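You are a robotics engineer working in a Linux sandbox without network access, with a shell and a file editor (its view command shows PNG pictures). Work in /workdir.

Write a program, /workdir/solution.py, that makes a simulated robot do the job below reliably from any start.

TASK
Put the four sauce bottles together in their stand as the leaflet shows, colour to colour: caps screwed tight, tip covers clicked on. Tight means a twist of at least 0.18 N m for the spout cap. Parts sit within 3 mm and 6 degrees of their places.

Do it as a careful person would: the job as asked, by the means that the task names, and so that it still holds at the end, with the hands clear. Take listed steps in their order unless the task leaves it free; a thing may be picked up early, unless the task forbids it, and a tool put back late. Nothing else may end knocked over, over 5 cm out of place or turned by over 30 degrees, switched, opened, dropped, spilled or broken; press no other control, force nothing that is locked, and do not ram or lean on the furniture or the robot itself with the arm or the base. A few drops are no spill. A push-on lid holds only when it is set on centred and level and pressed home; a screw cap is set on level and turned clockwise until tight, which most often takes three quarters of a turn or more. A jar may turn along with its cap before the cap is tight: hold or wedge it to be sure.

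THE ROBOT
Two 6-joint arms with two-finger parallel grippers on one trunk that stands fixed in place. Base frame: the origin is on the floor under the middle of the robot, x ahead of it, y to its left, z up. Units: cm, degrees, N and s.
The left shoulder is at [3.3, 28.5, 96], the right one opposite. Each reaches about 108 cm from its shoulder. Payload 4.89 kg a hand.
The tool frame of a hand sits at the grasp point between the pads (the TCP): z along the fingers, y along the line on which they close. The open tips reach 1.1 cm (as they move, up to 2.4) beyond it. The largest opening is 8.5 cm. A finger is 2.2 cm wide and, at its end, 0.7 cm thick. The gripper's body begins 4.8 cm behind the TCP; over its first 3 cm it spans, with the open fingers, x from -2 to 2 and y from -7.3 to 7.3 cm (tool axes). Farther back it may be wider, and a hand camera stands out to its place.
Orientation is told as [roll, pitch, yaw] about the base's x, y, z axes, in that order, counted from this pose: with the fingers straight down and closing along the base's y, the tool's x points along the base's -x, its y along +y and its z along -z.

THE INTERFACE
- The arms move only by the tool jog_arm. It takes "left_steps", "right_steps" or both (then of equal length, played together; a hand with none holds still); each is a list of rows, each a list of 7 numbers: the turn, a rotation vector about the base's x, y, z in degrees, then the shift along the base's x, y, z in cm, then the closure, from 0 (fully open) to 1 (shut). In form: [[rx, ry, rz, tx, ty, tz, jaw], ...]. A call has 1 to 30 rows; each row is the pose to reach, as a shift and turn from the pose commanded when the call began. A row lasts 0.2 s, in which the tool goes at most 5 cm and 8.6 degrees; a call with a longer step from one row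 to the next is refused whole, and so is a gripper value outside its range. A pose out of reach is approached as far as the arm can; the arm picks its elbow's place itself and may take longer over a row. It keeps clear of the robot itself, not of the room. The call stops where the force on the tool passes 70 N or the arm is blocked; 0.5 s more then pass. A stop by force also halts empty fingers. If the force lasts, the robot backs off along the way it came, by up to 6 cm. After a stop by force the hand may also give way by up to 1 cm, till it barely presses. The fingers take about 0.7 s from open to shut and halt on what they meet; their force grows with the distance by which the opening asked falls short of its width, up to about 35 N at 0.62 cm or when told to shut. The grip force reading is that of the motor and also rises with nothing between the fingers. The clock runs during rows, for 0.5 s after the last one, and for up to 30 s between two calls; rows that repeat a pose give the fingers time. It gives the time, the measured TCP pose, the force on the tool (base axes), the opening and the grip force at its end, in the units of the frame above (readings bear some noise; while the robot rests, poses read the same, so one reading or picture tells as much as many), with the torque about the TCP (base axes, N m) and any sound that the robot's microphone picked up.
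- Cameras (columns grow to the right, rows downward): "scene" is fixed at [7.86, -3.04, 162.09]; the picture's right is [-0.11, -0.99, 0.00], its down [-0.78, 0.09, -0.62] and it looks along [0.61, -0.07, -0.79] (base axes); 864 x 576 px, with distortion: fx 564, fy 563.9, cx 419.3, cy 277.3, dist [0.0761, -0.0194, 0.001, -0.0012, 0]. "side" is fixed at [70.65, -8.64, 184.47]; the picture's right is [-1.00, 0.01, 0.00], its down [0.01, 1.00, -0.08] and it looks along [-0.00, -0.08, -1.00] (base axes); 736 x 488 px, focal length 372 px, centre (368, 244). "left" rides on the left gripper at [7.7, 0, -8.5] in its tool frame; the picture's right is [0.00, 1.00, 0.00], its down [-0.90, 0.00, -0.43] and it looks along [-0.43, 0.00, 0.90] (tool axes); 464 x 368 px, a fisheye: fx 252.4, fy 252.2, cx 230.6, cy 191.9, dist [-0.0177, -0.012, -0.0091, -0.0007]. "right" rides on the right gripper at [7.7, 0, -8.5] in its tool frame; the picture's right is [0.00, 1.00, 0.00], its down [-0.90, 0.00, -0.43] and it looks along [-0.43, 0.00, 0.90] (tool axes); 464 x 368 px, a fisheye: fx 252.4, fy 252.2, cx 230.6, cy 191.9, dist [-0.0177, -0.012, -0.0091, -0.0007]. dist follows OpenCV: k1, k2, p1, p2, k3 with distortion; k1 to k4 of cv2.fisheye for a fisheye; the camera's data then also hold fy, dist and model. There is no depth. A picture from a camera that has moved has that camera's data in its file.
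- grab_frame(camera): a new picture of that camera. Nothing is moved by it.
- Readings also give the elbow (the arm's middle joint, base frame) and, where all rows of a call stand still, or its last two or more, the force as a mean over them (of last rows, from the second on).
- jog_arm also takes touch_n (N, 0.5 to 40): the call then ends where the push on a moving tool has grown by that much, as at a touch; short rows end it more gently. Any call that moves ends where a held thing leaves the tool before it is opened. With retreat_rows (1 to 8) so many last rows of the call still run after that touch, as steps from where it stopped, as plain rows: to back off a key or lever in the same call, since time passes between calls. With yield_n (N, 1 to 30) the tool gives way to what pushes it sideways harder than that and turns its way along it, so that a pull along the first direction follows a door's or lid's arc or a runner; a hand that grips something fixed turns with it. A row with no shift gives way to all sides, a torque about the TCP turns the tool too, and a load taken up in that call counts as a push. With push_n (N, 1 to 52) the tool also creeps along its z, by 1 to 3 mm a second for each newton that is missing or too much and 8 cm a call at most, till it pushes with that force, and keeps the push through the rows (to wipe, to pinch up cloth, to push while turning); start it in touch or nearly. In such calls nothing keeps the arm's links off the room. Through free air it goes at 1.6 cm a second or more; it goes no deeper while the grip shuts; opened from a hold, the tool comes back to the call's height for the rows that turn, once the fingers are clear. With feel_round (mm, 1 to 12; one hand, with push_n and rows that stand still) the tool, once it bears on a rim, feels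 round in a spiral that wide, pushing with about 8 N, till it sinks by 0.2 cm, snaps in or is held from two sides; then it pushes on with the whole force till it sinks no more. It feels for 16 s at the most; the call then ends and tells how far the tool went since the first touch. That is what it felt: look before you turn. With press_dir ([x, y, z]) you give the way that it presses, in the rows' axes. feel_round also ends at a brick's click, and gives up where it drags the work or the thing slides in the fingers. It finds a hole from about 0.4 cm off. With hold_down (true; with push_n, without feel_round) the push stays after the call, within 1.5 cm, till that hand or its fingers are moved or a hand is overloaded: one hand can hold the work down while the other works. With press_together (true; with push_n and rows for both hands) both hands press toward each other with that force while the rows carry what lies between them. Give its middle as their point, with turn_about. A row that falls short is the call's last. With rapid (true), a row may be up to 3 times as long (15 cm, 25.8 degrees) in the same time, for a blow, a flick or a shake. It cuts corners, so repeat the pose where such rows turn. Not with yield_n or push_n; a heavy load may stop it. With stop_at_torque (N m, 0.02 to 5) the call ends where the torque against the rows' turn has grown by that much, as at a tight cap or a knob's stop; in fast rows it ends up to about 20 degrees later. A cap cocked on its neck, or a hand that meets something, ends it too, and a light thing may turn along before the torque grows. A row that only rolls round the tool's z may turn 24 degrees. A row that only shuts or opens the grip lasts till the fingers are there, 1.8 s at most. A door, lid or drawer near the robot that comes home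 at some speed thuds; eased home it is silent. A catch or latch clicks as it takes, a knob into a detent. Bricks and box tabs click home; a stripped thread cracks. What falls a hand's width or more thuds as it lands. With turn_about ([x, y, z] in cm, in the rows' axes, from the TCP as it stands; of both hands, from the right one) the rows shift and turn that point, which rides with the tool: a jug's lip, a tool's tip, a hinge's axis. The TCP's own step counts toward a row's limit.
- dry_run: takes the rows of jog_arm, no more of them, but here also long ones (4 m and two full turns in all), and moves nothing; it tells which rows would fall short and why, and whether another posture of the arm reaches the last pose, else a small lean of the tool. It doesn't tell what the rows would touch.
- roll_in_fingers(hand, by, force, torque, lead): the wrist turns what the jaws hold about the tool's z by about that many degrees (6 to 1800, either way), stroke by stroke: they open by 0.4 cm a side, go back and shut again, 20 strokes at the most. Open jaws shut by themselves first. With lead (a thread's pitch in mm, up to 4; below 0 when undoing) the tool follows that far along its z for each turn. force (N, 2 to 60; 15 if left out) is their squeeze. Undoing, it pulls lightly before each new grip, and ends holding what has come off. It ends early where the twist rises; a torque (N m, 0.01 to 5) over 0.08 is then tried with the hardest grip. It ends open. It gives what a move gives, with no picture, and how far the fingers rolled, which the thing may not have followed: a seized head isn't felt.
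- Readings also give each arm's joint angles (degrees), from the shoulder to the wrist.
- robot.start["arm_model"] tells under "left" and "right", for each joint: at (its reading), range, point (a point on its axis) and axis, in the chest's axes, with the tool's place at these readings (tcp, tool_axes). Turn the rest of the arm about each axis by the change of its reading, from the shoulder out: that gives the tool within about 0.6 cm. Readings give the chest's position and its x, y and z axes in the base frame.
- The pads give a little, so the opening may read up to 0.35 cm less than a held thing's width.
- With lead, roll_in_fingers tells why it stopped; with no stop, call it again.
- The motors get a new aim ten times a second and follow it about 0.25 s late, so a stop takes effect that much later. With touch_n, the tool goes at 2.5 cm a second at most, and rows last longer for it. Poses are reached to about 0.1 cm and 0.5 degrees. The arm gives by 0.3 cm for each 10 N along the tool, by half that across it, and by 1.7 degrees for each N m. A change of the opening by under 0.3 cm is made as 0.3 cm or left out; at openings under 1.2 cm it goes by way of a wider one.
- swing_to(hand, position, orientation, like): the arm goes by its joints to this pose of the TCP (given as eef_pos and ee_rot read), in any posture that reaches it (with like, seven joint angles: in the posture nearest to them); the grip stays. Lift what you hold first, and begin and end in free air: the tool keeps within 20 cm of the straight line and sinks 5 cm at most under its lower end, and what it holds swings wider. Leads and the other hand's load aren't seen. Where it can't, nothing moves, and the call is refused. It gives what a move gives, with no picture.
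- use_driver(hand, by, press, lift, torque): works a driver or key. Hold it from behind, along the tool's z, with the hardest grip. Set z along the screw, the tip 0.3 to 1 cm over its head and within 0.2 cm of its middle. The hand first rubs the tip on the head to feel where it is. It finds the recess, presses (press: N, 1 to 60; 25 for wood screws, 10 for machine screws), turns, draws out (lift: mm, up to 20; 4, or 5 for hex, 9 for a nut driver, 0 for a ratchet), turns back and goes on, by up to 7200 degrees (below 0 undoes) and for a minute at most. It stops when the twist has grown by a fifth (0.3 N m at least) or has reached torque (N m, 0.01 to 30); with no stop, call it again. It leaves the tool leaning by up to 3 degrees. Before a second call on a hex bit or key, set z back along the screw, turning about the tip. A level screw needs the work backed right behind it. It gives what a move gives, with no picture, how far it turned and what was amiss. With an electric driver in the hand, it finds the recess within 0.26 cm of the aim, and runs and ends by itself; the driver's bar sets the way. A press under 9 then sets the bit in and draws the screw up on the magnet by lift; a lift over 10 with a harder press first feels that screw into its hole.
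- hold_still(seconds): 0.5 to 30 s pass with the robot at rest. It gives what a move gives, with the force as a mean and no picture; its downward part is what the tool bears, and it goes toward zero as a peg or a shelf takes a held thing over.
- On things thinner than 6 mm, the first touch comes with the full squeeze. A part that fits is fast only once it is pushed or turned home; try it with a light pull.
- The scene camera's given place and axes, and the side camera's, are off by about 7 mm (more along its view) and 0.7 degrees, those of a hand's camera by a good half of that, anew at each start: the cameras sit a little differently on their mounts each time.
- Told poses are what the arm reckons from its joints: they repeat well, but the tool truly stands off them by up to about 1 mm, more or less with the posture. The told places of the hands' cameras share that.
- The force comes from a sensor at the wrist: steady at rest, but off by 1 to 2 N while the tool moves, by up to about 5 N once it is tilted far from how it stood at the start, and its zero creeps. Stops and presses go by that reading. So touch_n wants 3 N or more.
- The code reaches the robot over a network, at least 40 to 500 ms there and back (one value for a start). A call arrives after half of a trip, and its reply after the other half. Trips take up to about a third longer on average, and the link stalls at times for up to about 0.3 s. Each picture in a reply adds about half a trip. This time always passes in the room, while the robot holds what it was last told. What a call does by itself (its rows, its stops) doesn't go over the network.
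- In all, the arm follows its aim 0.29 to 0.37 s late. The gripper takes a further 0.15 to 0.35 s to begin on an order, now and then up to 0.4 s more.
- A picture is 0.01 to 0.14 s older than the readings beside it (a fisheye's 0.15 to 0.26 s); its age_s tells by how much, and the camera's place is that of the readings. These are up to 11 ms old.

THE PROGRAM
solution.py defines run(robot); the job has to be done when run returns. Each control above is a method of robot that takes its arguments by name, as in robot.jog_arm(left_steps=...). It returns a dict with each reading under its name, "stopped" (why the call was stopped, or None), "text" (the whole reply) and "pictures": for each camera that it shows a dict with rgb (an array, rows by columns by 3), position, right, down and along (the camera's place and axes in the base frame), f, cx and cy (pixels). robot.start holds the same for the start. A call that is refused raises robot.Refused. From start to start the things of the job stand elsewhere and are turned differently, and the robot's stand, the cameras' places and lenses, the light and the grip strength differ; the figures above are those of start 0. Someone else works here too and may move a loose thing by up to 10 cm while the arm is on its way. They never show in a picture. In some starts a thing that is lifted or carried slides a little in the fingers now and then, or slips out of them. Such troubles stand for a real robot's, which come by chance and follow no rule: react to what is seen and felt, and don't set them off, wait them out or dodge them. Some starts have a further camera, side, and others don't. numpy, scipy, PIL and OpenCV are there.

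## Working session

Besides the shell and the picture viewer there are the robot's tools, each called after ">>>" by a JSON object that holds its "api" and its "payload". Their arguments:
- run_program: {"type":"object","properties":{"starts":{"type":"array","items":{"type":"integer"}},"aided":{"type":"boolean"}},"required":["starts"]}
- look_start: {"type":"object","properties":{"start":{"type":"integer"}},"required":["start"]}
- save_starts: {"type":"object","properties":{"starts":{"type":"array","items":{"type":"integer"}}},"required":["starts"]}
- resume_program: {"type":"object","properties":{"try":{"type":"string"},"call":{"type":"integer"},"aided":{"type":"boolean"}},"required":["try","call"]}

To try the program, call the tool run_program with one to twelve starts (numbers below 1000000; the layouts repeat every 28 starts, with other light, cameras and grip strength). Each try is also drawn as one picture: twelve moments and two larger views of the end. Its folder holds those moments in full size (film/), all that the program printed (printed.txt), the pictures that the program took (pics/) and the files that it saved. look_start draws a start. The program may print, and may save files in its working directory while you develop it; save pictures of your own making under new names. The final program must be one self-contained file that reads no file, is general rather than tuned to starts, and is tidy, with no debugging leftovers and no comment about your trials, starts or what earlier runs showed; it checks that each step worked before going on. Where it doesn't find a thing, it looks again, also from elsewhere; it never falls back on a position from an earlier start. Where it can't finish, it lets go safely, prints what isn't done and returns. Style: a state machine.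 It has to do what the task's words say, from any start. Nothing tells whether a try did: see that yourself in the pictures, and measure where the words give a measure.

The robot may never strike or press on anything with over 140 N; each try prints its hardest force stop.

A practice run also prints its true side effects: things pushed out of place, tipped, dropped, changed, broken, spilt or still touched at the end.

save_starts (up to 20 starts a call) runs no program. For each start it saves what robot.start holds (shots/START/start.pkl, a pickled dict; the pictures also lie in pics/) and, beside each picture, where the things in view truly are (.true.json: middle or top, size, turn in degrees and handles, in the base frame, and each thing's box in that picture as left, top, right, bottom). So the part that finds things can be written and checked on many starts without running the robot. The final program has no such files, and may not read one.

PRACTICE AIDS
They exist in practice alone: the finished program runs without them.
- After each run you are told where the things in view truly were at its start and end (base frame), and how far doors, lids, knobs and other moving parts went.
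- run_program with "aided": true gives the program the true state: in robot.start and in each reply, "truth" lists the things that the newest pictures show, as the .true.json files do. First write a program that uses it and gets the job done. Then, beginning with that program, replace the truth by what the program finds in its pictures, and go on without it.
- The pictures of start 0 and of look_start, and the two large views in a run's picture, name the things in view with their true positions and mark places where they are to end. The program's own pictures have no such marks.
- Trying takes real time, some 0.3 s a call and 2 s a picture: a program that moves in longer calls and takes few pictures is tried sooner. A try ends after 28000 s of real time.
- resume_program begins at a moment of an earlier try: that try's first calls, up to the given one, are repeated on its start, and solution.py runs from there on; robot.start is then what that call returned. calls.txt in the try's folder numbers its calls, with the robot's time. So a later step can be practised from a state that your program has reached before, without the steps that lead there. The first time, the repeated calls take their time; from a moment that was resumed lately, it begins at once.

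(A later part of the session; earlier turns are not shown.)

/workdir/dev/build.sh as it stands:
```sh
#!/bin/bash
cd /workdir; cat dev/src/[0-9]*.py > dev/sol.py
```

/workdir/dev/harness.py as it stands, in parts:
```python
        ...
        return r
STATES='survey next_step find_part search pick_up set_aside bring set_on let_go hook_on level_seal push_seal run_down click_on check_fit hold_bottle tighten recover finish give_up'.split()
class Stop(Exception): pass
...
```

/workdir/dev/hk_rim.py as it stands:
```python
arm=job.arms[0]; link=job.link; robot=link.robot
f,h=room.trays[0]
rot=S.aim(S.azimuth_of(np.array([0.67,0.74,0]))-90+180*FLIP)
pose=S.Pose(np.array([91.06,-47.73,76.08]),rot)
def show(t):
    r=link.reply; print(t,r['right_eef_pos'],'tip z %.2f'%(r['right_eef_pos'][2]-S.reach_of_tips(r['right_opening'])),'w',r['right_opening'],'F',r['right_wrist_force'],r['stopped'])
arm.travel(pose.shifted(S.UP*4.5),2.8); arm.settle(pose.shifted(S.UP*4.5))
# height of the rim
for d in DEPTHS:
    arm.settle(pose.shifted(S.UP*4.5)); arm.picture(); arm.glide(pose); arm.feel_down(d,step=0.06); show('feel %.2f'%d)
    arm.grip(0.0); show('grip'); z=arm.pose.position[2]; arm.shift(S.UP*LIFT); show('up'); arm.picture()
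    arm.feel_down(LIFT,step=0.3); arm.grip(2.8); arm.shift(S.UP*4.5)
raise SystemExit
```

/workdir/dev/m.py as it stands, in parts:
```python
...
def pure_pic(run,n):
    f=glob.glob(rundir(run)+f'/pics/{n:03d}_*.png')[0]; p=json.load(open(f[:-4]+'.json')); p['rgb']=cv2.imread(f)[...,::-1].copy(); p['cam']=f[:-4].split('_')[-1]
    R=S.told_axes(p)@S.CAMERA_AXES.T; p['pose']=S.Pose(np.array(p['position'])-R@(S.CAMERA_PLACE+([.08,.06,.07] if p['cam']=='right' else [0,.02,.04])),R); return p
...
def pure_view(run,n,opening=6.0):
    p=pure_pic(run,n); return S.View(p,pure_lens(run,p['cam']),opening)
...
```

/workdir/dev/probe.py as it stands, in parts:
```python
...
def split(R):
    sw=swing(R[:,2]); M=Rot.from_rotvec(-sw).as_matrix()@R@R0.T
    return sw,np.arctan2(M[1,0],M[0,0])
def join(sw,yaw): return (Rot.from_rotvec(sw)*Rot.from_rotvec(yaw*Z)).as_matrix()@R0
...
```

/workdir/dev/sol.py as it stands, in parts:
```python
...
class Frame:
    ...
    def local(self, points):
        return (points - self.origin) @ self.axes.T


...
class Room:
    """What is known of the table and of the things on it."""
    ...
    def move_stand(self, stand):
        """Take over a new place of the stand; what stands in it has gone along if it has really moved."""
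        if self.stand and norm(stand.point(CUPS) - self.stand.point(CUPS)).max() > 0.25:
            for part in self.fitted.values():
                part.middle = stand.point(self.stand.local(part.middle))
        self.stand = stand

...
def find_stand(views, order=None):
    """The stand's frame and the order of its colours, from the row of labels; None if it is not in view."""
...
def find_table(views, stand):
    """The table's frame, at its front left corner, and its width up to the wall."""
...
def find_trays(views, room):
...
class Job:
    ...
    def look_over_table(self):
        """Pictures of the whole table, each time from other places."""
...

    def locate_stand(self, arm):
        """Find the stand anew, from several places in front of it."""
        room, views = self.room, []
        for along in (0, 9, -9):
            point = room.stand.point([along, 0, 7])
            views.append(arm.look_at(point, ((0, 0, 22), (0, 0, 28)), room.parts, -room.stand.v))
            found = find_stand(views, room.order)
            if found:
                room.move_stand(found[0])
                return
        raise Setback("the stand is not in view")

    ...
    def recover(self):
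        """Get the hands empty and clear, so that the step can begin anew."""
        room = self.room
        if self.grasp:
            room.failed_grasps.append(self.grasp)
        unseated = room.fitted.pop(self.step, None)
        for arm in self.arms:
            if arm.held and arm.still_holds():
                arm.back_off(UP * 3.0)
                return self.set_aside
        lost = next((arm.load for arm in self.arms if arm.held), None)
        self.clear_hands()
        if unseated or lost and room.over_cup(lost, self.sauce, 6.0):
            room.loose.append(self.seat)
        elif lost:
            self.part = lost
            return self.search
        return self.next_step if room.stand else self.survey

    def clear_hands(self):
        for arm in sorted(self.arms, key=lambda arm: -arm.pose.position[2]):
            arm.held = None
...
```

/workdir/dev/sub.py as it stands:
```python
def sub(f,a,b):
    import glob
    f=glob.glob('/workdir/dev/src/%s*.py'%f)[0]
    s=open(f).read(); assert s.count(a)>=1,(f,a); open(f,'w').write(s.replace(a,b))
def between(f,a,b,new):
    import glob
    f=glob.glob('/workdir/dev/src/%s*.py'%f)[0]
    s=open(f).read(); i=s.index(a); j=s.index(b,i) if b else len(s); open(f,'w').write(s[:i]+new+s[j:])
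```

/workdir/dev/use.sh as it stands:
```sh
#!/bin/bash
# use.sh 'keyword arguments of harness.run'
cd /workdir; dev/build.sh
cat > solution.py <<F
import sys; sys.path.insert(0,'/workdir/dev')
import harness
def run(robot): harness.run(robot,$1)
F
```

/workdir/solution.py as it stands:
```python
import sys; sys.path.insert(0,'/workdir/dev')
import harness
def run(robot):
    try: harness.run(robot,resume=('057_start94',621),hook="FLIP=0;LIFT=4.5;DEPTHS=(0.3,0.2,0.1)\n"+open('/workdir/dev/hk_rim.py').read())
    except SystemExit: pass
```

```bash
cd /workdir/dev; cat > /workdir/tmp/c7.py <<'E'
import sys; sys.path.insert(0,'/workdir/dev'); sys.argv=sys.argv[:1]
from lay import *
from sol import *
np.set_printoptions(precision=2,suppress=True)
for d in sorted(glob.glob('/workdir/runs/05[1-7]_start*')):
    run=os.path.basename(d); F=sorted(glob.glob(d+'/pics/*.json')); N=[(int(os.path.basename(f).split('_')[0]),f.split('_')[-1][0]) for f in F if len(os.path.basename(f).split('_')[0])==3]; N=[x for x in N if x[0]]
    txt=''.join(c for _,c in N); idx=[i for i in range(len(txt)) if txt[i:i+7]=='lllrrrr' and all(abs(pure_pic(run,n)['pose'].position[2]-107)<.6 for n,_ in N[i:i+7])]
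    if len(idx)<2: continue
    r=Room()
    for i in idx[:4]:
        vs=[pure_view(run,n,8.53) for n,_ in N[i:i+7]]; f=find_stand(vs,r.order)
        if not i: r.table,r.table_width=find_table(vs,f[0]); r.order=f[1]
        print(run,N[i][0],f and (f[0].origin[:2],round(f[0].yaw,1)),[(r.table.local(t.origin)[:2],round(float(t.yaw-r.table.yaw+45)%90-45,1),np.sort(h)) for t,h in sorted(find_trays(vs,r),key=lambda x:x[0].origin[0])],flush=True)
E
./py /workdir/tmp/c7.py | sed 's/array//g; s/np.float64//g'
```

```text
052_start82 6 (([76.89,  4.74]), (-46.1)) [(([14.94, 23.25]), -0.6, ([11.49, 14.97])), (([72.62, 22.85]), -0.7, ([11.7 , 15.07]))]
052_start82 424 (([76.91,  4.72]), (-46.2)) [(([14.9, 23.3]), 0.0, ([11.5, 15.1])), (([72.59, 22.74]), -0.7, ([11.73, 15.15]))]
052_start82 462 (([76.9 ,  4.74]), (-46.1)) [(([14.9, 23.4]), 0.0, ([11.5, 15. ])), (([72.7, 22.9]), 0.0, ([11.7, 14.9]))]
053_start79 6 (([65.99, -7.15]), (-45.0)) [(([14.95, 22.4 ]), -4.5, ([11.55, 15.01])), (([72.6, 22.9]), 0.0, ([11.8, 14.9]))]
053_start79 138 (([65.96, -7.18]), (-45.1)) [(([14.97, 22.43]), -4.3, ([11.55, 15.  ])), (([72.6, 22.9]), 0.0, ([11.8, 14.9]))]
053_start79 211 (([65.99, -7.17]), (-45.1)) [(([14.92, 22.47]), -4.4, ([11.52, 15.07])), (([72.7, 22.9]), 0.0, ([11.5, 14.9]))]
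053_start79 273 (([65.99, -7.18]), (-45.0)) [(([14.92, 22.41]), -4.5, ([11.55, 15.  ])), (([72.7, 22.9]), 0.0, ([11.7, 14.9]))]
053_start82 6 (([76.92,  4.75]), (-46.1)) [(([15. , 23.2]), 0.0, ([11.4, 15. ])), (([72.7, 23. ]), 0.0, ([11.7, 15. ]))]
053_start82 163 (([76.93,  4.76]), (-46.1)) [(([14.9, 23.3]), 0.0, ([11.5, 15.1])), (([72.7, 22.6]), 0.0, ([11.7, 15. ]))]
053_start82 229 (([76.9 ,  4.78]), (-46.0)) [(([15. , 23.3]), 0.0, ([11.4, 14.9])), (([72.8, 23. ]), 0.0, ([11.6, 15. ]))]
053_start82 322 (([76.91,  4.74]), (-46.1)) [(([15. , 23.2]), 0.0, ([11.6, 15. ])), (([72.64, 22.64]), -0.6, ([11.82, 15.08]))]
054_start79 6 (([65.98, -7.16]), (-45.0)) [(([14.82, 22.43]), -4.3, ([11.52, 14.97])), (([72.5, 22.9]), 0.0, ([11.7, 14.9]))]
054_start79 235 (([65.98, -7.18]), (-45.0)) [(([14.81, 22.48]), -4.4, ([11.57, 15.02])), (([72.4, 22.8]), 0.0, ([11.8, 15. ]))]
054_start79 299 (([65.99, -7.18]), (-45.0)) [(([14.82, 22.46]), -4.3, ([11.53, 15.01])), (([72.6, 22.9]), 0.0, ([11.6, 14.9]))]
054_start79 359 (([65.98, -7.18]), (-45.1)) [(([14.79, 22.47]), -4.5, ([11.58, 15.01])), (([72.6, 22.8]), 0.0, ([11.6, 15. ]))]
054_start82 6 (([76.89,  4.77]), (-46.1)) [(([14.8, 23.3]), 0.0, ([11.4, 14.9])), (([72.54, 22.85]), -0.7, ([11.72, 15.07]))]
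054_start82 215 (([76.92,  4.74]), (-46.2)) [(([14.7, 23.3]), 0.0, ([11.5, 15.1])), (([72.58, 22.66]), -0.8, ([11.71, 15.09]))]
054_start82 280 (([76.93,  4.73]), (-46.2)) [(([14.8, 23.4]), 0.0, ([11.4, 15. ])), (([72.6, 22.9]), 0.0, ([11.6, 14.9]))]
054_start82 360 (([76.92,  4.71]), (-46.0)) [(([14.7, 23.2]), 0.0, ([11.5, 15. ])), (([72.51, 22.74]), -0.9, ([11.69, 15.2 ]))]
055_start110 6 (([76.82,  4.76]), (-46.1)) [(([15.02, 23.25]), -0.7, ([11.51, 14.97])), (([72.61, 22.89]), -0.7, ([11.75, 15.01]))]
055_start110 260 (([76.84,  4.72]), (-46.1)) [(([14.9, 23.2]), 0.0, ([11.5, 15. ])), (([72.5, 22.8]), 0.0, ([11.9, 15. ]))]
055_start86 7 (([73.85,  9.29]), (-42.9)) [(([14.9, 22.9]), 0.0, ([11.5, 14.9])), (([71.67, 21.68]), 2.2, ([11.71, 15.01]))]
055_start86 472 (([73.88,  9.23]), (-43.1)) [(([14.7, 22.8]), 0.0, ([11.5, 15. ])), (([71.78, 21.5 ]), 1.7, ([11.76, 15.11]))]
055_start86 577 (([73.9 ,  9.26]), (-43.1)) [(([14.9, 23. ]), 0.0, ([11.5, 15. ])), (([71.57, 21.64]), 2.1, ([11.76, 14.98]))]
055_start86 618 (([73.9 ,  9.24]), (-43.1)) [(([14.8, 22.8]), 0.0, ([11.4, 15. ])), (([71.34, 21.44]), 2.8, ([12.08, 15.05]))]
056_start91 6 (([69.61, -3.51]), (-45.2)) [(([14.99, 23.04]), -0.5, ([11.52, 15.01])), (([72.6, 22.7]), 0.0, ([11.8, 14.9]))]
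056_start91 213 (([69.61, -3.54]), (-45.0)) [(([14.9, 23. ]), 0.0, ([11.5, 15. ])), (([72.5, 22.6]), 0.0, ([11.9, 15. ]))]
056_start91 306 (([69.62, -3.54]), (-45.1)) [(([14.9, 23.1]), 0.0, ([11.5, 14.9])), (([72.5, 22.8]), 0.0, ([11.9, 15. ]))]
057_start96 6 (([72.99, -7.24]), (-44.5)) [(([14.9, 23.1]), 0.0, ([11.5, 14.9])), (([72.5, 22.8]), 0.0, ([11.9, 15. ]))]
057_start96 196 (([72.97, -7.25]), (-44.4)) [(([14.9, 23. ]), 0.0, ([11.5, 15. ])), (([72.6, 22.8]), 0.0, ([11.8, 15. ]))]
```

```bash
cd /workdir/dev; cat > /workdir/tmp/e5.py <<'E'
import sys; sys.path.insert(0,'/workdir/dev')
from sub import *
sub('8_','''    def locate_stand(self, arm):''','''    def review(self):
        """See where the stand and the trays are now; trouble that keeps coming may be due to a change there."""
        room, views = self.room, self.look_over_table()
        found = find_stand(views, room.order)
        if found:
            room.move_stand(found[0])
        room.trays = find_trays(views, room)
        return self.next_step

    def locate_stand(self, arm):''')
sub('8_','''            self.part = lost
            return self.search
        return self.next_step if room.stand else self.survey
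''','''            self.part = lost
            return self.search
        if not room.stand:
            return self.survey
        return self.next_step if self.setbacks[self.step] % 3 else self.review
''')
E
./py /workdir/tmp/e5.py; sed -i "s/STATES='survey /STATES='survey review /" harness.py; ./use.sh "resume=('057_start94',621)"; grep -n grab_frame ../runs/057_start96/calls.txt | sed -n '50,60p'; ls ../runs/057_start96/pics | grep png | grep -v '^000' | sed -n '50,60p'
```

```text
206:206 445.8 s grab_frame
208:208 450.9 s grab_frame
211:211 458.2 s grab_frame
213:213 460.8 s grab_frame
220:220 476.3 s grab_frame
232:232 496.1 s grab_frame
234:234 500.3 s grab_frame
236:236 504.2 s grab_frame
238:238 509.0 s grab_frame
247:247 528.1 s grab_frame
250:250 536.2 s grab_frame
242_right.png
245_right.png
248_right.png
250_right.png
258_right.png
270_right.png
273_right.png
275_right.png
277_right.png
287_right.png
290_right.png
```

>>> {"api": "resume_program", "payload": {"try": "057_start94", "call": 621}}

```text
start 94: the program ran to its end; ended at 1656 s after 110 calls; force stops 0; side effects: none; picture: runs/061_start94/film.png
truly, at the start (base frame, cm): bottle stand middle [73.0, -14.1, 74.4], turned -45.0 degrees; chocolate bottle middle [54.0, 10.7, 79.1], turned -45.0 degrees; neck seal middle [45.1, 8.9, 73.6], turned -45.0 degrees; drip valve middle [72.3, -39.4, 73.0], turned 29.0 degrees; caramel bottle middle [40.0, -4.7, 78.5], turned -28.0 degrees; neck seal middle [51.5, 2.5, 73.6], turned -45.0 degrees; drip valve middle [94.4, -32.6, 73.6], turned -47.0 degrees; berry bottle middle [57.1, -15.1, 78.5], turned 46.0 degrees; neck seal middle [43.7, 1.1, 73.6], turned -45.0 degrees; drip valve middle [88.3, -33.5, 73.6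], turned -47.0 degrees; mint bottle middle [76.1, 0.9, 78.5], turned 67.0 degrees; neck seal middle [50.8, -5.2, 73.6], turned -45.0 degrees; drip valve middle [95.0, -56.4, 73.0], turned -139.0 degrees; spout cap middle [103.6, -24.1, 75.3], turned -47.0 degrees; tip cover middle [77.7, -43.6, 72.7], turned -13.0 degrees; spout cap middle [84.2, -8.0, 74.2], turned -74.0 degrees
truly, at the end (base frame, cm): bottle stand middle [73.0, -14.1, 74.4], turned -45.0 degrees; chocolate bottle middle [66.1, -5.9, 79.5], turned -153.0 degrees; neck seal middle [66.2, -6.0, 84.4], turned -79.0 degrees; caramel bottle middle [71.2, -11.0, 79.5], turned -127.0 degrees; neck seal middle [81.3, -21.0, 84.4], turned -80.0 degrees; berry bottle middle [76.1, -16.0, 79.5], turned -62.0 degrees; neck seal middle [76.1, -16.1, 84.4], turned -77.0 degrees; mint bottle middle [81.2, -21.0, 79.5], turned -45.0 degrees; neck seal middle [71.3, -11.0, 84.4], turned -69.0 degrees; spout cap middle [66.1, -5.9, 87.4], turned 167.0 degrees; tip cover middle [66.1, -5.9, 90.2], turned -169.0 degrees; spout cap middle [71.2, -11.0, 87.4], turned 48.0 degrees; tip cover middle [71.2, -11.0, 90.2], turned -57.0 degrees; spout cap middle [76.1, -16.0, 87.4], turned 129.0 degrees; tip cover middle [76.1, -16.0, 90.2], turned -147.0 degrees; spout cap middle [81.2, -21.0, 87.4], turned 157.0 degrees
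[621] red cover t=1389.2
    621 [ 91.08 -47.73  73.26] tilt 90 az 47 right move 7 lean 0
    637 [ 70.44 -29.69  72.66] tilt 90 az 168 right fit 0 lean 45
[663] green cover t=1480.6
    663 [ 90.02 -11.97  72.66] tilt 90 az 142 left raise 0 lean 45
    684 [59.43  8.53 73.5 ] tilt 0 az 162 right fit 0 lean 0
    702 [60.19  8.66 73.26] tilt 90 az 100 right fit 0 lean 45
[729] green cover t=1647.6
All four bottles are put together.
calls 731 t 1655.8 cpu 18 setbacks 0
```

```bash
cd /workdir/dev && ./build.sh; awk 'length>120' sol.py; wc -l sol.py; cp sol.py ../solution.py; diff <(cat ../tmp/good_056.py) sol.py
```

```text
2485 sol.py
1625,1626c1625,1626
<     "seal": [("fit", 0.25, 0.75, 1.6, 0.25), ("fit", 0.25, 0.75, 1.8, -0.1), ("move", 0.25, 4.4, 5.6, -0.1),
<              ("raise", 0.25, 0.5, 2.0, -1.3, 90)],
---
>     "seal": [("fit", 0.25, 0.75, 1.6, 0.25), ("fit", 0.25, 0.75, 1.8, -0.1), ("raise", 0.25, 0.7, 1.8, -0.1),
>              ("move", 0.25, 4.4, 5.6, -0.1), ("raise", 0.25, 0.5, 2.0, -1.3, 90)],
1631,1633c1631,1633
<     "cover": [("fit", 0.95, 1.32, 2.7, 0.58), ("move", 0.9, 1.8, 3.0, 0.5, 90), ("move", 0.9, 1.9, 3.2, 0.5, 25),
<               ("move", 0.9, 2.1, 3.3, 0.5, 55), ("move", 0.9, 2.1, 3.2, 0.5, 72), ("move", 0.9, 2.1, 3.2, 0.5, 40),
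<               ("move", 0.9, 1.8, 2.8, -0.3, 90), ("move", 0.9, 1.3, 2.4, -0.3)],
---
>     "cover": [("fit", 0.95, 1.32, 2.7, 0.58), ("move", 0.9, 1.8, 3.0, 0.5, 90), ("move", 0.9, 1.32, 2.0, 0.4),
>               ("move", 0.9, 1.9, 3.2, 0.5, 25), ("move", 0.9, 2.1, 3.3, 0.5, 55), ("move", 0.9, 2.1, 3.2, 0.5, 72),
>               ("move", 0.9, 2.1, 3.2, 0.5, 40), ("move", 0.9, 1.8, 2.8, -0.3, 90), ("move", 0.9, 1.3, 2.2, -0.3)],
1644c1644
< Grasp = namedtuple("Grasp", "arm hold pose approach held purpose cost")
---
> Grasp = namedtuple("Grasp", "arm hold pose approach leeway held purpose cost")
1692a1693,1702
> def leeway_under(pose, hold, room, skip):
>     """How far fingers that feel their way can go down from a pose and still shut on nothing but the part."""
>     openings = np.linspace(hold.width, hold.opening, 4).round(1)
>     fingers = placed(np.vstack([hand_balls(opening) for opening in openings]), *pose)
>     depths = np.arange(0, 0.41 if hold.use == "fit" else 0.71, 0.05)
>     points = fingers[:, :3] - UP * depths[:, None, None]
>     free = (np.minimum(room.to_ground(points), room.to_things(points, skip)) - fingers[:, 3]).min(1)
>     return depths[np.minimum.accumulate(free) > -0.02].max(initial=0)
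> 
> 
1820a1831,1832
>     if part.kind == "seal" and hold.use == "fit" and part.tilt > 1:
>         return
1840c1852
<         sides = (1, -1) if part.kind == "seal" and hold.use == "fit" else (0,)
---
>         sides = (1, -1) if part.kind == "seal" and hold.use != "move" and not hold.skew else (0,)
1843c1855
<             if part.kind == "seal":
---
>             if part.kind == "seal" and hold.use == "fit":
1864,1866c1876,1884
<         cost += abs((part.point(hold.height) - pose.position) @ rotation[:, 0])
<         cost += sum(3 * (failed.hold == hold) + 2 * (failed.arm is arm) for failed in room.failed_grasps
<                     if np.less(failed.pose.gap(pose), (4.0, 25)).all())
---
>         off_middle, _, along = (part.point(hold.height) - pose.position) @ rotation
>         cost, leeway = cost + abs(off_middle), 0.0
>         if hold.depth < 0:
>             leeway = leeway_under(pose, hold, room, skip)
>             depth = reach_of_tips(hold.width) - along - leeway * rotation[2, 2]
>             cost += 0 if hold.skew else 20 * max(0.25 - depth, 0)  # a round side needs pads past its middle
>         for failed in room.failed_grasps:
>             distance, angle = failed.pose.gap(pose)
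>             cost += (distance < 4) * (3 * (failed.hold == hold) + 2 * (failed.arm is arm)) / (1 if angle < 25 else 3)
1876c1894
<             best = Grasp(arm, hold, pose, approach, held, purpose, cost)
---
>             best = Grasp(arm, hold, pose, approach, leeway, held, purpose, cost)
1928c1946,1947
< MOST_SETBACKS, MOST_LOOKS = 8, 16
---
> MOST_WEIGHT = 3.0  # of a part, with the drift of the force reading
> MOST_SETBACKS, MOST_LOOKS = 13, 26
2013a2033,2041
>     def review(self):
>         """See where the stand and the trays are now; trouble that keeps coming may be due to a change there."""
>         room, views = self.room, self.look_over_table()
>         found = find_stand(views, room.order)
>         if found:
>             room.move_stand(found[0])
>         room.trays = find_trays(views, room)
>         return self.next_step
> 
2125a2154
>         idle_force = arm.reading("wrist_force")
2129,2132c2158
<             arm.feel_down(0.7, step=0.06)
<             slope = abs(grasp.pose.rotation[2, 1])
<             if slope > 0.05:  # the upper finger sinks as it shuts
<                 arm.shift(UP * slope * grasp.hold.opening / 2)
---
>             arm.feel_down(arm.pose.position[2] - grasp.pose.position[2] + grasp.leeway + 0.15, step=0.06)
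2141a2168,2172
>         if (idle_force - arm.reading("wrist_force"))[2] > MOST_WEIGHT:
>             arm.held = None
>             self.room.loose.append(self.part)
>             arm.glide(grasp.pose.shifted(-UP * grasp.leeway))
>             raise Setback(f"something heavy has come up with the {self.part}")
2419c2450,2452
<         return self.next_step if room.stand else self.survey
---
>         if not room.stand:
>             return self.survey
>         return self.next_step if self.setbacks[self.step] % 3 else self.review
```

>>> {"api": "run_program", "payload": {"starts": [99,100,101,102,103,104]}}

```text
start 99: the program ran to its end; ended at 2123 s after 912 calls; force stops 0; side effects: none; picture: runs/062_start99/film.png
truly, at the start (base frame, cm): bottle stand middle [72.4, 8.1, 74.4], turned -43.0 degrees; chocolate bottle middle [54.0, 31.9, 79.1], turned -45.0 degrees; neck seal middle [45.1, 30.1, 73.6], turned -45.0 degrees; drip valve middle [81.0, -24.1, 73.0], turned 42.0 degrees; caramel bottle middle [55.7, 42.6, 79.1], turned -166.0 degrees; neck seal middle [51.5, 23.7, 73.6], turned -45.0 degrees; drip valve middle [94.2, -11.5, 73.6], turned -43.0 degrees; berry bottle middle [59.2, 1.2, 78.5], turned -73.0 degrees; neck seal middle [43.7, 22.3, 73.6], turned -45.0 degrees; drip valve middle [69.6, -14.4, 73.0], turned -56.0 degrees; mint bottle middle [64.2, 32.8, 79.1], turned -142.0 degrees; neck seal middle [50.8, 16.0, 73.6], turned -45.0 degrees; drip valve middle [65.5, -8.3, 73.0], turned -86.0 degrees; spout cap middle [84.9, 18.4, 73.7], turned 124.0 degrees; tip cover middle [83.3, -29.3, 72.7], turned -13.0 degrees; spout cap middle [94.7, -34.5, 74.2], turned 174.0 degrees
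truly, at the end (base frame, cm): bottle stand middle [72.4, 8.1, 74.4], turned -43.0 degrees; chocolate bottle middle [65.2, 16.1, 79.5], turned -148.0 degrees; neck seal middle [80.7, 1.4, 84.4], turned -151.0 degrees; drip valve middle [65.3, 16.1, 86.3], turned -20.0 degrees; caramel bottle middle [70.5, 11.2, 79.5], turned 114.0 degrees; neck seal middle [70.5, 11.1, 84.4], turned -65.0 degrees; drip valve middle [80.7, 1.4, 86.3], turned -14.0 degrees; berry bottle middle [75.6, 6.3, 79.5], turned -160.0 degrees; neck seal middle [75.6, 6.3, 84.4], turned -62.0 degrees; drip valve middle [70.5, 11.2, 86.3], turned -122.0 degrees; mint bottle middle [80.7, 1.5, 79.5], turned -132.0 degrees; neck seal middle [65.3, 16.1, 84.4], turned -64.0 degrees; drip valve middle [75.6, 6.3, 86.3], turned -172.0 degrees; spout cap middle [65.2, 16.1, 87.4], turned 144.0 degrees; tip cover middle [65.2, 16.1, 90.2], turned -177.0 degrees; spout cap middle [70.5, 11.2, 87.4], turned 178.0 degrees
Setback in pick_up: the fingers have closed to 0.0 cm on the black seal.
Setback in pick_up: the fingers have closed to 0.0 cm on the black seal.
Setback in hook_on: the black seal has slipped.
Setback in pick_up: the black seal has slipped.
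Setback in bring: the black seal has slipped.
Setback in set_aside: the green cap has slipped.
The brown cap is tight at 0.36 N m.
The yellow cap is tight at 0.49 N m.
The red cap is tight at 0.43 N m.
The green cap is tight at 0.37 N m.
All four bottles are put together.

start 100: the program ran to its end; ended at 1854 s after 768 calls; force stops 0; side effects: none; picture: runs/062_start100/film.png
truly, at the start (base frame, cm): bottle stand middle [66.0, -7.0, 74.4], turned -45.0 degrees; chocolate bottle middle [46.9, 17.7, 79.1], turned -45.0 degrees; neck seal middle [38.0, 16.0, 73.6], turned -45.0 degrees; drip valve middle [75.4, 0.8, 73.0], turned -55.0 degrees; caramel bottle middle [66.7, 7.9, 78.5], turned -42.0 degrees; neck seal middle [44.4, 9.6, 73.6], turned -45.0 degrees; drip valve middle [86.5, -26.0, 73.6], turned -44.0 degrees; berry bottle middle [57.6, -22.4, 78.5], turned -48.0 degrees; neck seal middle [36.6, 8.2, 73.6], turned -45.0 degrees; drip valve middle [65.7, -32.6, 73.0], turned -126.0 degrees; mint bottle middle [49.0, -9.5, 78.5], turned 130.0 degrees; neck seal middle [43.7, 1.8, 73.6], turned -45.0 degrees; drip valve middle [106.0, -29.3, 73.0], turned -169.0 degrees; spout cap middle [95.1, -17.0, 75.3], turned -44.0 degrees; tip cover middle [74.8, -42.1, 72.7], turned -179.0 degrees; spout cap middle [92.0, -47.4, 74.2], turned -106.0 degrees
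truly, at the end (base frame, cm): bottle stand middle [66.0, -7.0, 74.4], turned -45.0 degrees; chocolate bottle middle [59.1, 1.1, 79.5], turned -153.0 degrees; neck seal middle [59.1, 1.1, 84.4], turned 101.0 degrees; drip valve middle [69.1, -9.1, 86.3], turned -147.0 degrees; caramel bottle middle [64.1, -3.8, 79.5], turned 152.0 degrees; neck seal middle [69.2, -9.1, 84.4], turned 71.0 degrees; drip valve middle [59.1, 1.1, 86.3], turned -122.0 degrees; berry bottle middle [69.1, -9.0, 79.5], turned -155.0 degrees; neck seal middle [64.1, -3.9, 84.4], turned 45.0 degrees; drip valve middle [64.0, -3.9, 86.3], turned 100.0 degrees; mint bottle middle [74.2, -14.0, 79.5], turned 25.0 degrees; neck seal middle [74.1, -14.0, 84.4], turned -76.0 degrees; drip valve middle [74.2, -13.9, 86.3], turned 115.0 degrees; spout cap middle [59.1, 1.1, 87.4], turned -50.0 degrees; tip cover middle [59.1, 1.1, 90.2], turned -154.0 degrees; spout cap middle [64.1, -3.8, 87.4], turned 132.0 degrees
Setback in bring: the brown cap has slipped.
Setback in bring: the brown cap has slipped.
The brown cap is tight at 0.32 N m.
The yellow cap is tight at 0.32 N m.
The red cap is tight at 0.38 N m.
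The green cap is tight at 0.35 N m.
All four bottles are put together.

start 101: the program ran to its end; ended at 2510 s after 1199 calls; force stops 0; side effects: none; picture: runs/062_start101/film.png
truly, at the start (base frame, cm): bottle stand middle [65.4, -5.9, 74.4], turned -45.0 degrees; chocolate bottle middle [46.9, 17.7, 79.1], turned -45.0 degrees; neck seal middle [38.0, 16.0, 73.6], turned -45.0 degrees; drip valve middle [65.5, -21.1, 73.0], turned -163.0 degrees; caramel bottle middle [57.8, 36.4, 78.5], turned 93.0 degrees; neck seal middle [44.4, 9.6, 73.6], turned -45.0 degrees; drip valve middle [86.5, -27.5, 73.6], turned -45.0 degrees; berry bottle middle [42.6, -10.0, 78.5], turned -136.0 degrees; neck seal middle [36.6, 8.2, 73.6], turned -45.0 degrees; drip valve middle [51.5, -19.4, 73.0], turned -90.0 degrees; mint bottle middle [80.7, -3.4, 78.5], turned -2.0 degrees; neck seal middle [43.7, 1.8, 73.6], turned -45.0 degrees; drip valve middle [64.7, -31.6, 73.0], turned 85.0 degrees; spout cap middle [105.0, -33.7, 73.7], turned -161.0 degrees; tip cover middle [69.0, -34.4, 72.7], turned 77.0 degrees; spout cap middle [76.7, -41.1, 74.2], turned -19.0 degrees
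truly, at the end (base frame, cm): bottle stand middle [68.8, -8.5, 74.4], turned -54.0 degrees; chocolate bottle middle [63.2, 0.5, 79.5], turned -174.0 degrees; neck seal middle [87.0, -7.6, 74.4], turned -159.0 degrees; drip valve middle [67.4, -5.2, 86.3], turned 121.0 degrees; caramel bottle middle [67.4, -5.2, 79.5], turned 19.0 degrees; neck seal middle [67.4, -5.2, 84.4], turned 103.0 degrees; drip valve middle [63.2, 0.5, 86.3], turned -127.0 degrees; berry bottle middle [85.3, -3.0, 74.4], turned 23.0 degrees; neck seal middle [75.7, -16.6, 84.4], turned -86.0 degrees; drip valve middle [75.8, -16.6, 86.3], turned -172.0 degrees; mint bottle middle [75.8, -16.6, 79.5], turned -103.0 degrees; neck seal middle [63.1, 0.4, 84.4], turned -83.0 degrees; drip valve middle [80.1, -13.5, 73.1], turned -67.0 degrees; spout cap middle [63.2, 0.5, 87.4], turned -46.0 degrees; tip cover middle [63.2, 0.5, 90.2], turned -177.0 degrees; spout cap middle [67.4, -5.2, 87.4], turned 33.0 degrees
Setback in pick_up: the black seal has slipped.
Setback in pick_up: the black seal has slipped.
Setback in set_on: the red cap does not go into its seat.
Setback in set_aside: the red cap has slipped.
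Setback in pick_up: the fingers met something on their way to the red cap.
Setback in bring: the red cap and its seat do not keep their places.
Setback in bring: the red cap and its seat do not keep their places.
Setback in bring: the red cap and its seat do not keep their places.
Setback in bring: the red cap and its seat do not keep their places.
Setback in bring: the red cap and its seat do not keep their places.
Setback in bring: the red cap and its seat do not keep their places.
Setback in bring: the red cap and its seat do not keep their places.
Setback in bring: the red cap and its seat do not keep their places.
Setback in bring: the red cap and its seat do not keep their places.
Setback in bring: the red cap and its seat do not keep their places.
The brown cap is tight at 0.33 N m.
The yellow cap is tight at 0.33 N m.
The green cap is tight at 0.40 N m.
Not done: cap (red), tightening of the cap (red), cover (red).

start 102: the program ran to its end; ended at 1864 s after 766 calls; force stops 0; side effects: none; picture: runs/062_start102/film.png
truly, at the start (base frame, cm): bottle stand middle [74.2, -4.9, 74.4], turned -46.0 degrees; chocolate bottle middle [54.0, 17.7, 79.1], turned -45.0 degrees; neck seal middle [45.1, 16.0, 73.6], turned -45.0 degrees; drip valve middle [109.6, -38.7, 73.0], turned -31.0 degrees; caramel bottle middle [57.4, 27.0, 79.1], turned 51.0 degrees; neck seal middle [51.5, 9.6, 73.6], turned -45.0 degrees; drip valve middle [93.7, -25.5, 73.6], turned -47.0 degrees; berry bottle middle [75.7, 9.6, 78.5], turned -149.0 degrees; neck seal middle [43.7, 8.2, 73.6], turned -45.0 degrees; drip valve middle [87.6, -26.4, 73.6], turned -47.0 degrees; mint bottle middle [63.8, 19.5, 79.1], turned -123.0 degrees; neck seal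 middle [50.8, 1.8, 73.6], turned -45.0 degrees; drip valve middle [65.5, -18.0, 73.0], turned 166.0 degrees; spout cap middle [102.8, -17.0, 75.3], turned -47.0 degrees; tip cover middle [98.7, -42.0, 72.7], turned -111.0 degrees; spout cap middle [78.9, -38.4, 74.2], turned 68.0 degrees
truly, at the end (base frame, cm): bottle stand middle [74.2, -4.9, 74.4], turned -46.0 degrees; chocolate bottle middle [67.4, 3.4, 79.5], turned -137.0 degrees; neck seal middle [67.5, 3.3, 84.4], turned 118.0 degrees; drip valve middle [82.4, -11.8, 86.3], turned -84.0 degrees; caramel bottle middle [72.3, -1.7, 79.5], turned -65.0 degrees; neck seal middle [77.2, -6.8, 84.4], turned -93.0 degrees; berry bottle middle [77.2, -6.8, 79.5], turned 86.0 degrees; neck seal middle [72.3, -1.8, 84.4], turned -71.0 degrees; drip valve middle [67.4, 3.4, 86.3], turned -110.0 degrees; mint bottle middle [82.4, -11.9, 79.5], turned 138.0 degrees; neck seal middle [82.3, -11.9, 84.4], turned -71.0 degrees; spout cap middle [67.4, 3.4, 87.4], turned -178.0 degrees; tip cover middle [67.4, 3.4, 90.2], turned -154.0 degrees; spout cap middle [72.3, -1.7, 87.4], turned 46.0 degrees; tip cover middle [72.3, -1.7, 90.2], turned -168.0 degrees; spout cap middle [77.2, -6.8, 87.4], turned 75.0 degrees
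The brown cap is tight at 0.33 N m.
The yellow cap is tight at 0.36 N m.
The red cap is tight at 0.36 N m.
The green cap is tight at 0.45 N m.
All four bottles are put together.

start 103: the program ran to its end; ended at 1739 s after 724 calls; force stops 0; side effects: none; picture: runs/062_start103/film.png
truly, at the start (base frame, cm): bottle stand middle [66.1, -6.9, 74.4], turned -44.0 degrees; chocolate bottle middle [46.4, 16.5, 79.1], turned -45.0 degrees; neck seal middle [37.5, 14.7, 73.6], turned -45.0 degrees; drip valve middle [76.5, -0.1, 73.0], turned 152.0 degrees; caramel bottle middle [63.3, 33.7, 78.5], turned -27.0 degrees; neck seal middle [43.9, 8.3, 73.6], turned -45.0 degrees; drip valve middle [86.5, -27.5, 73.6], turned -45.0 degrees; berry bottle middle [55.4, 14.5, 79.1], turned -111.0 degrees; neck seal middle [36.2, 6.9, 73.6], turned -45.0 degrees; drip valve middle [63.2, -25.5, 73.0], turned 163.0 degrees; mint bottle middle [71.3, 8.3, 78.5], turned 136.0 degrees; neck seal middle [43.3, 0.6, 73.6], turned -45.0 degrees; drip valve middle [94.9, -46.1, 73.0], turned -64.0 degrees; spout cap middle [95.3, -18.7, 75.3], turned -45.0 degrees; tip cover middle [78.3, -44.6, 72.7], turned -81.0 degrees; spout cap middle [64.7, -35.6, 74.2], turned -70.0 degrees
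truly, at the end (base frame, cm): bottle stand middle [66.1, -6.9, 74.4], turned -44.0 degrees; chocolate bottle middle [59.1, 1.1, 79.5], turned 143.0 degrees; neck seal middle [59.0, 1.0, 84.4], turned 50.0 degrees; drip valve middle [74.3, -13.8, 86.3], turned 76.0 degrees; caramel bottle middle [64.2, -3.9, 79.5], turned -96.0 degrees; neck seal middle [69.2, -9.0, 84.4], turned 76.0 degrees; drip valve middle [59.1, 1.0, 86.3], turned -176.0 degrees; berry bottle middle [69.2, -8.9, 79.5], turned 114.0 degrees; neck seal middle [64.3, -3.9, 84.4], turned 113.0 degrees; drip valve middle [64.2, -3.8, 86.3], turned 93.0 degrees; mint bottle middle [74.3, -13.8, 79.5], turned 25.0 degrees; neck seal middle [74.3, -13.8, 84.4], turned -79.0 degrees; drip valve middle [69.2, -8.9, 86.3], turned -157.0 degrees; spout cap middle [59.1, 1.1, 87.4], turned 143.0 degrees; tip cover middle [59.1, 1.1, 90.2], turned -153.0 degrees; spout cap middle [64.2, -3.9, 87.4], turned 39.0 degrees
The brown cap is tight at 0.36 N m.
The yellow cap is tight at 0.34 N m.
The red cap is tight at 0.34 N m.
The green cap is tight at 0.34 N m.
All four bottles are put together.

start 104: the program ran to its end; ended at 2114 s after 970 calls; force stops 0; side effects: sauce berry cap on the floor; picture: runs/062_start104/film.png
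truly, at the start (base frame, cm): bottle stand middle [69.5, 3.6, 74.4], turned -45.0 degrees; chocolate bottle middle [50.9, 27.7, 79.1], turned -44.0 degrees; neck seal middle [42.1, 25.7, 73.6], turned -44.0 degrees; drip valve middle [66.0, -20.7, 73.0], turned -101.0 degrees; caramel bottle middle [58.0, 21.3, 79.1], turned 102.0 degrees; neck seal middle [48.6, 19.5, 73.6], turned -44.0 degrees; drip valve middle [90.0, -16.9, 73.6], turned -45.0 degrees; berry bottle middle [75.6, 16.6, 78.5], turned 41.0 degrees; neck seal middle [40.8, 17.9, 73.6], turned -44.0 degrees; drip valve middle [80.2, -33.9, 73.0], turned 89.0 degrees; mint bottle middle [58.5, -7.8, 78.5], turned 6.0 degrees; neck seal middle [48.0, 11.7, 73.6], turned -44.0 degrees; drip valve middle [102.9, -26.5, 73.0], turned -50.0 degrees; spout cap middle [98.9, -8.1, 75.3], turned -45.0 degrees; tip cover middle [63.5, -15.5, 72.7], turned 66.0 degrees; spout cap middle [99.6, -15.9, 75.3], turned -45.0 degrees
truly, at the end (base frame, cm): bottle stand middle [69.5, 3.6, 74.4], turned -45.0 degrees; chocolate bottle middle [62.6, 11.6, 79.5], turned 173.0 degrees; neck seal middle [62.6, 11.6, 84.4], turned 94.0 degrees; drip valve middle [72.7, 1.6, 86.3], turned -56.0 degrees; caramel bottle middle [67.6, 6.6, 79.5], turned -4.0 degrees; neck seal middle [72.7, 1.6, 84.5], turned 58.0 degrees; drip valve middle [62.7, 11.7, 86.3], turned -129.0 degrees; berry bottle middle [72.6, 1.6, 79.5], turned 88.0 degrees; neck seal middle [67.7, 6.6, 84.4], turned 105.0 degrees; drip valve middle [67.7, 6.5, 86.3], turned 11.0 degrees; mint bottle middle [77.7, -3.5, 79.5], turned -98.0 degrees; neck seal middle [77.7, -3.5, 84.4], turned -109.0 degrees; drip valve middle [77.6, -3.5, 86.3],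 turned -123.0 degrees; spout cap middle [62.6, 11.6, 87.4], turned 154.0 degrees; tip cover middle [62.6, 11.6, 90.2], turned -148.0 degrees; spout cap middle [67.6, 6.6, 87.4], turned 140.0 degrees
Setback in bring: the black seal has slipped.
Setback in pick_up: the black seal has slipped.
Setback in pick_up: the fingers have closed to 0.0 cm on the black seal.
Setback in set_aside: the red cap has slipped.
Setback in search: the red cap is nowhere to be seen.
Setback in search: the red cap is nowhere to be seen.
Setback in search: the red cap is nowhere to be seen.
Setback in search: the red cap is nowhere to be seen.
Setback in search: the red cap is nowhere to be seen.
Setback in search: the red cap is nowhere to be seen.
The brown cap is tight at 0.42 N m.
The yellow cap is tight at 0.41 N m.
The green cap is tight at 0.43 N m.
Not done: cap (red), tightening of the cap (red), cover (red).
```

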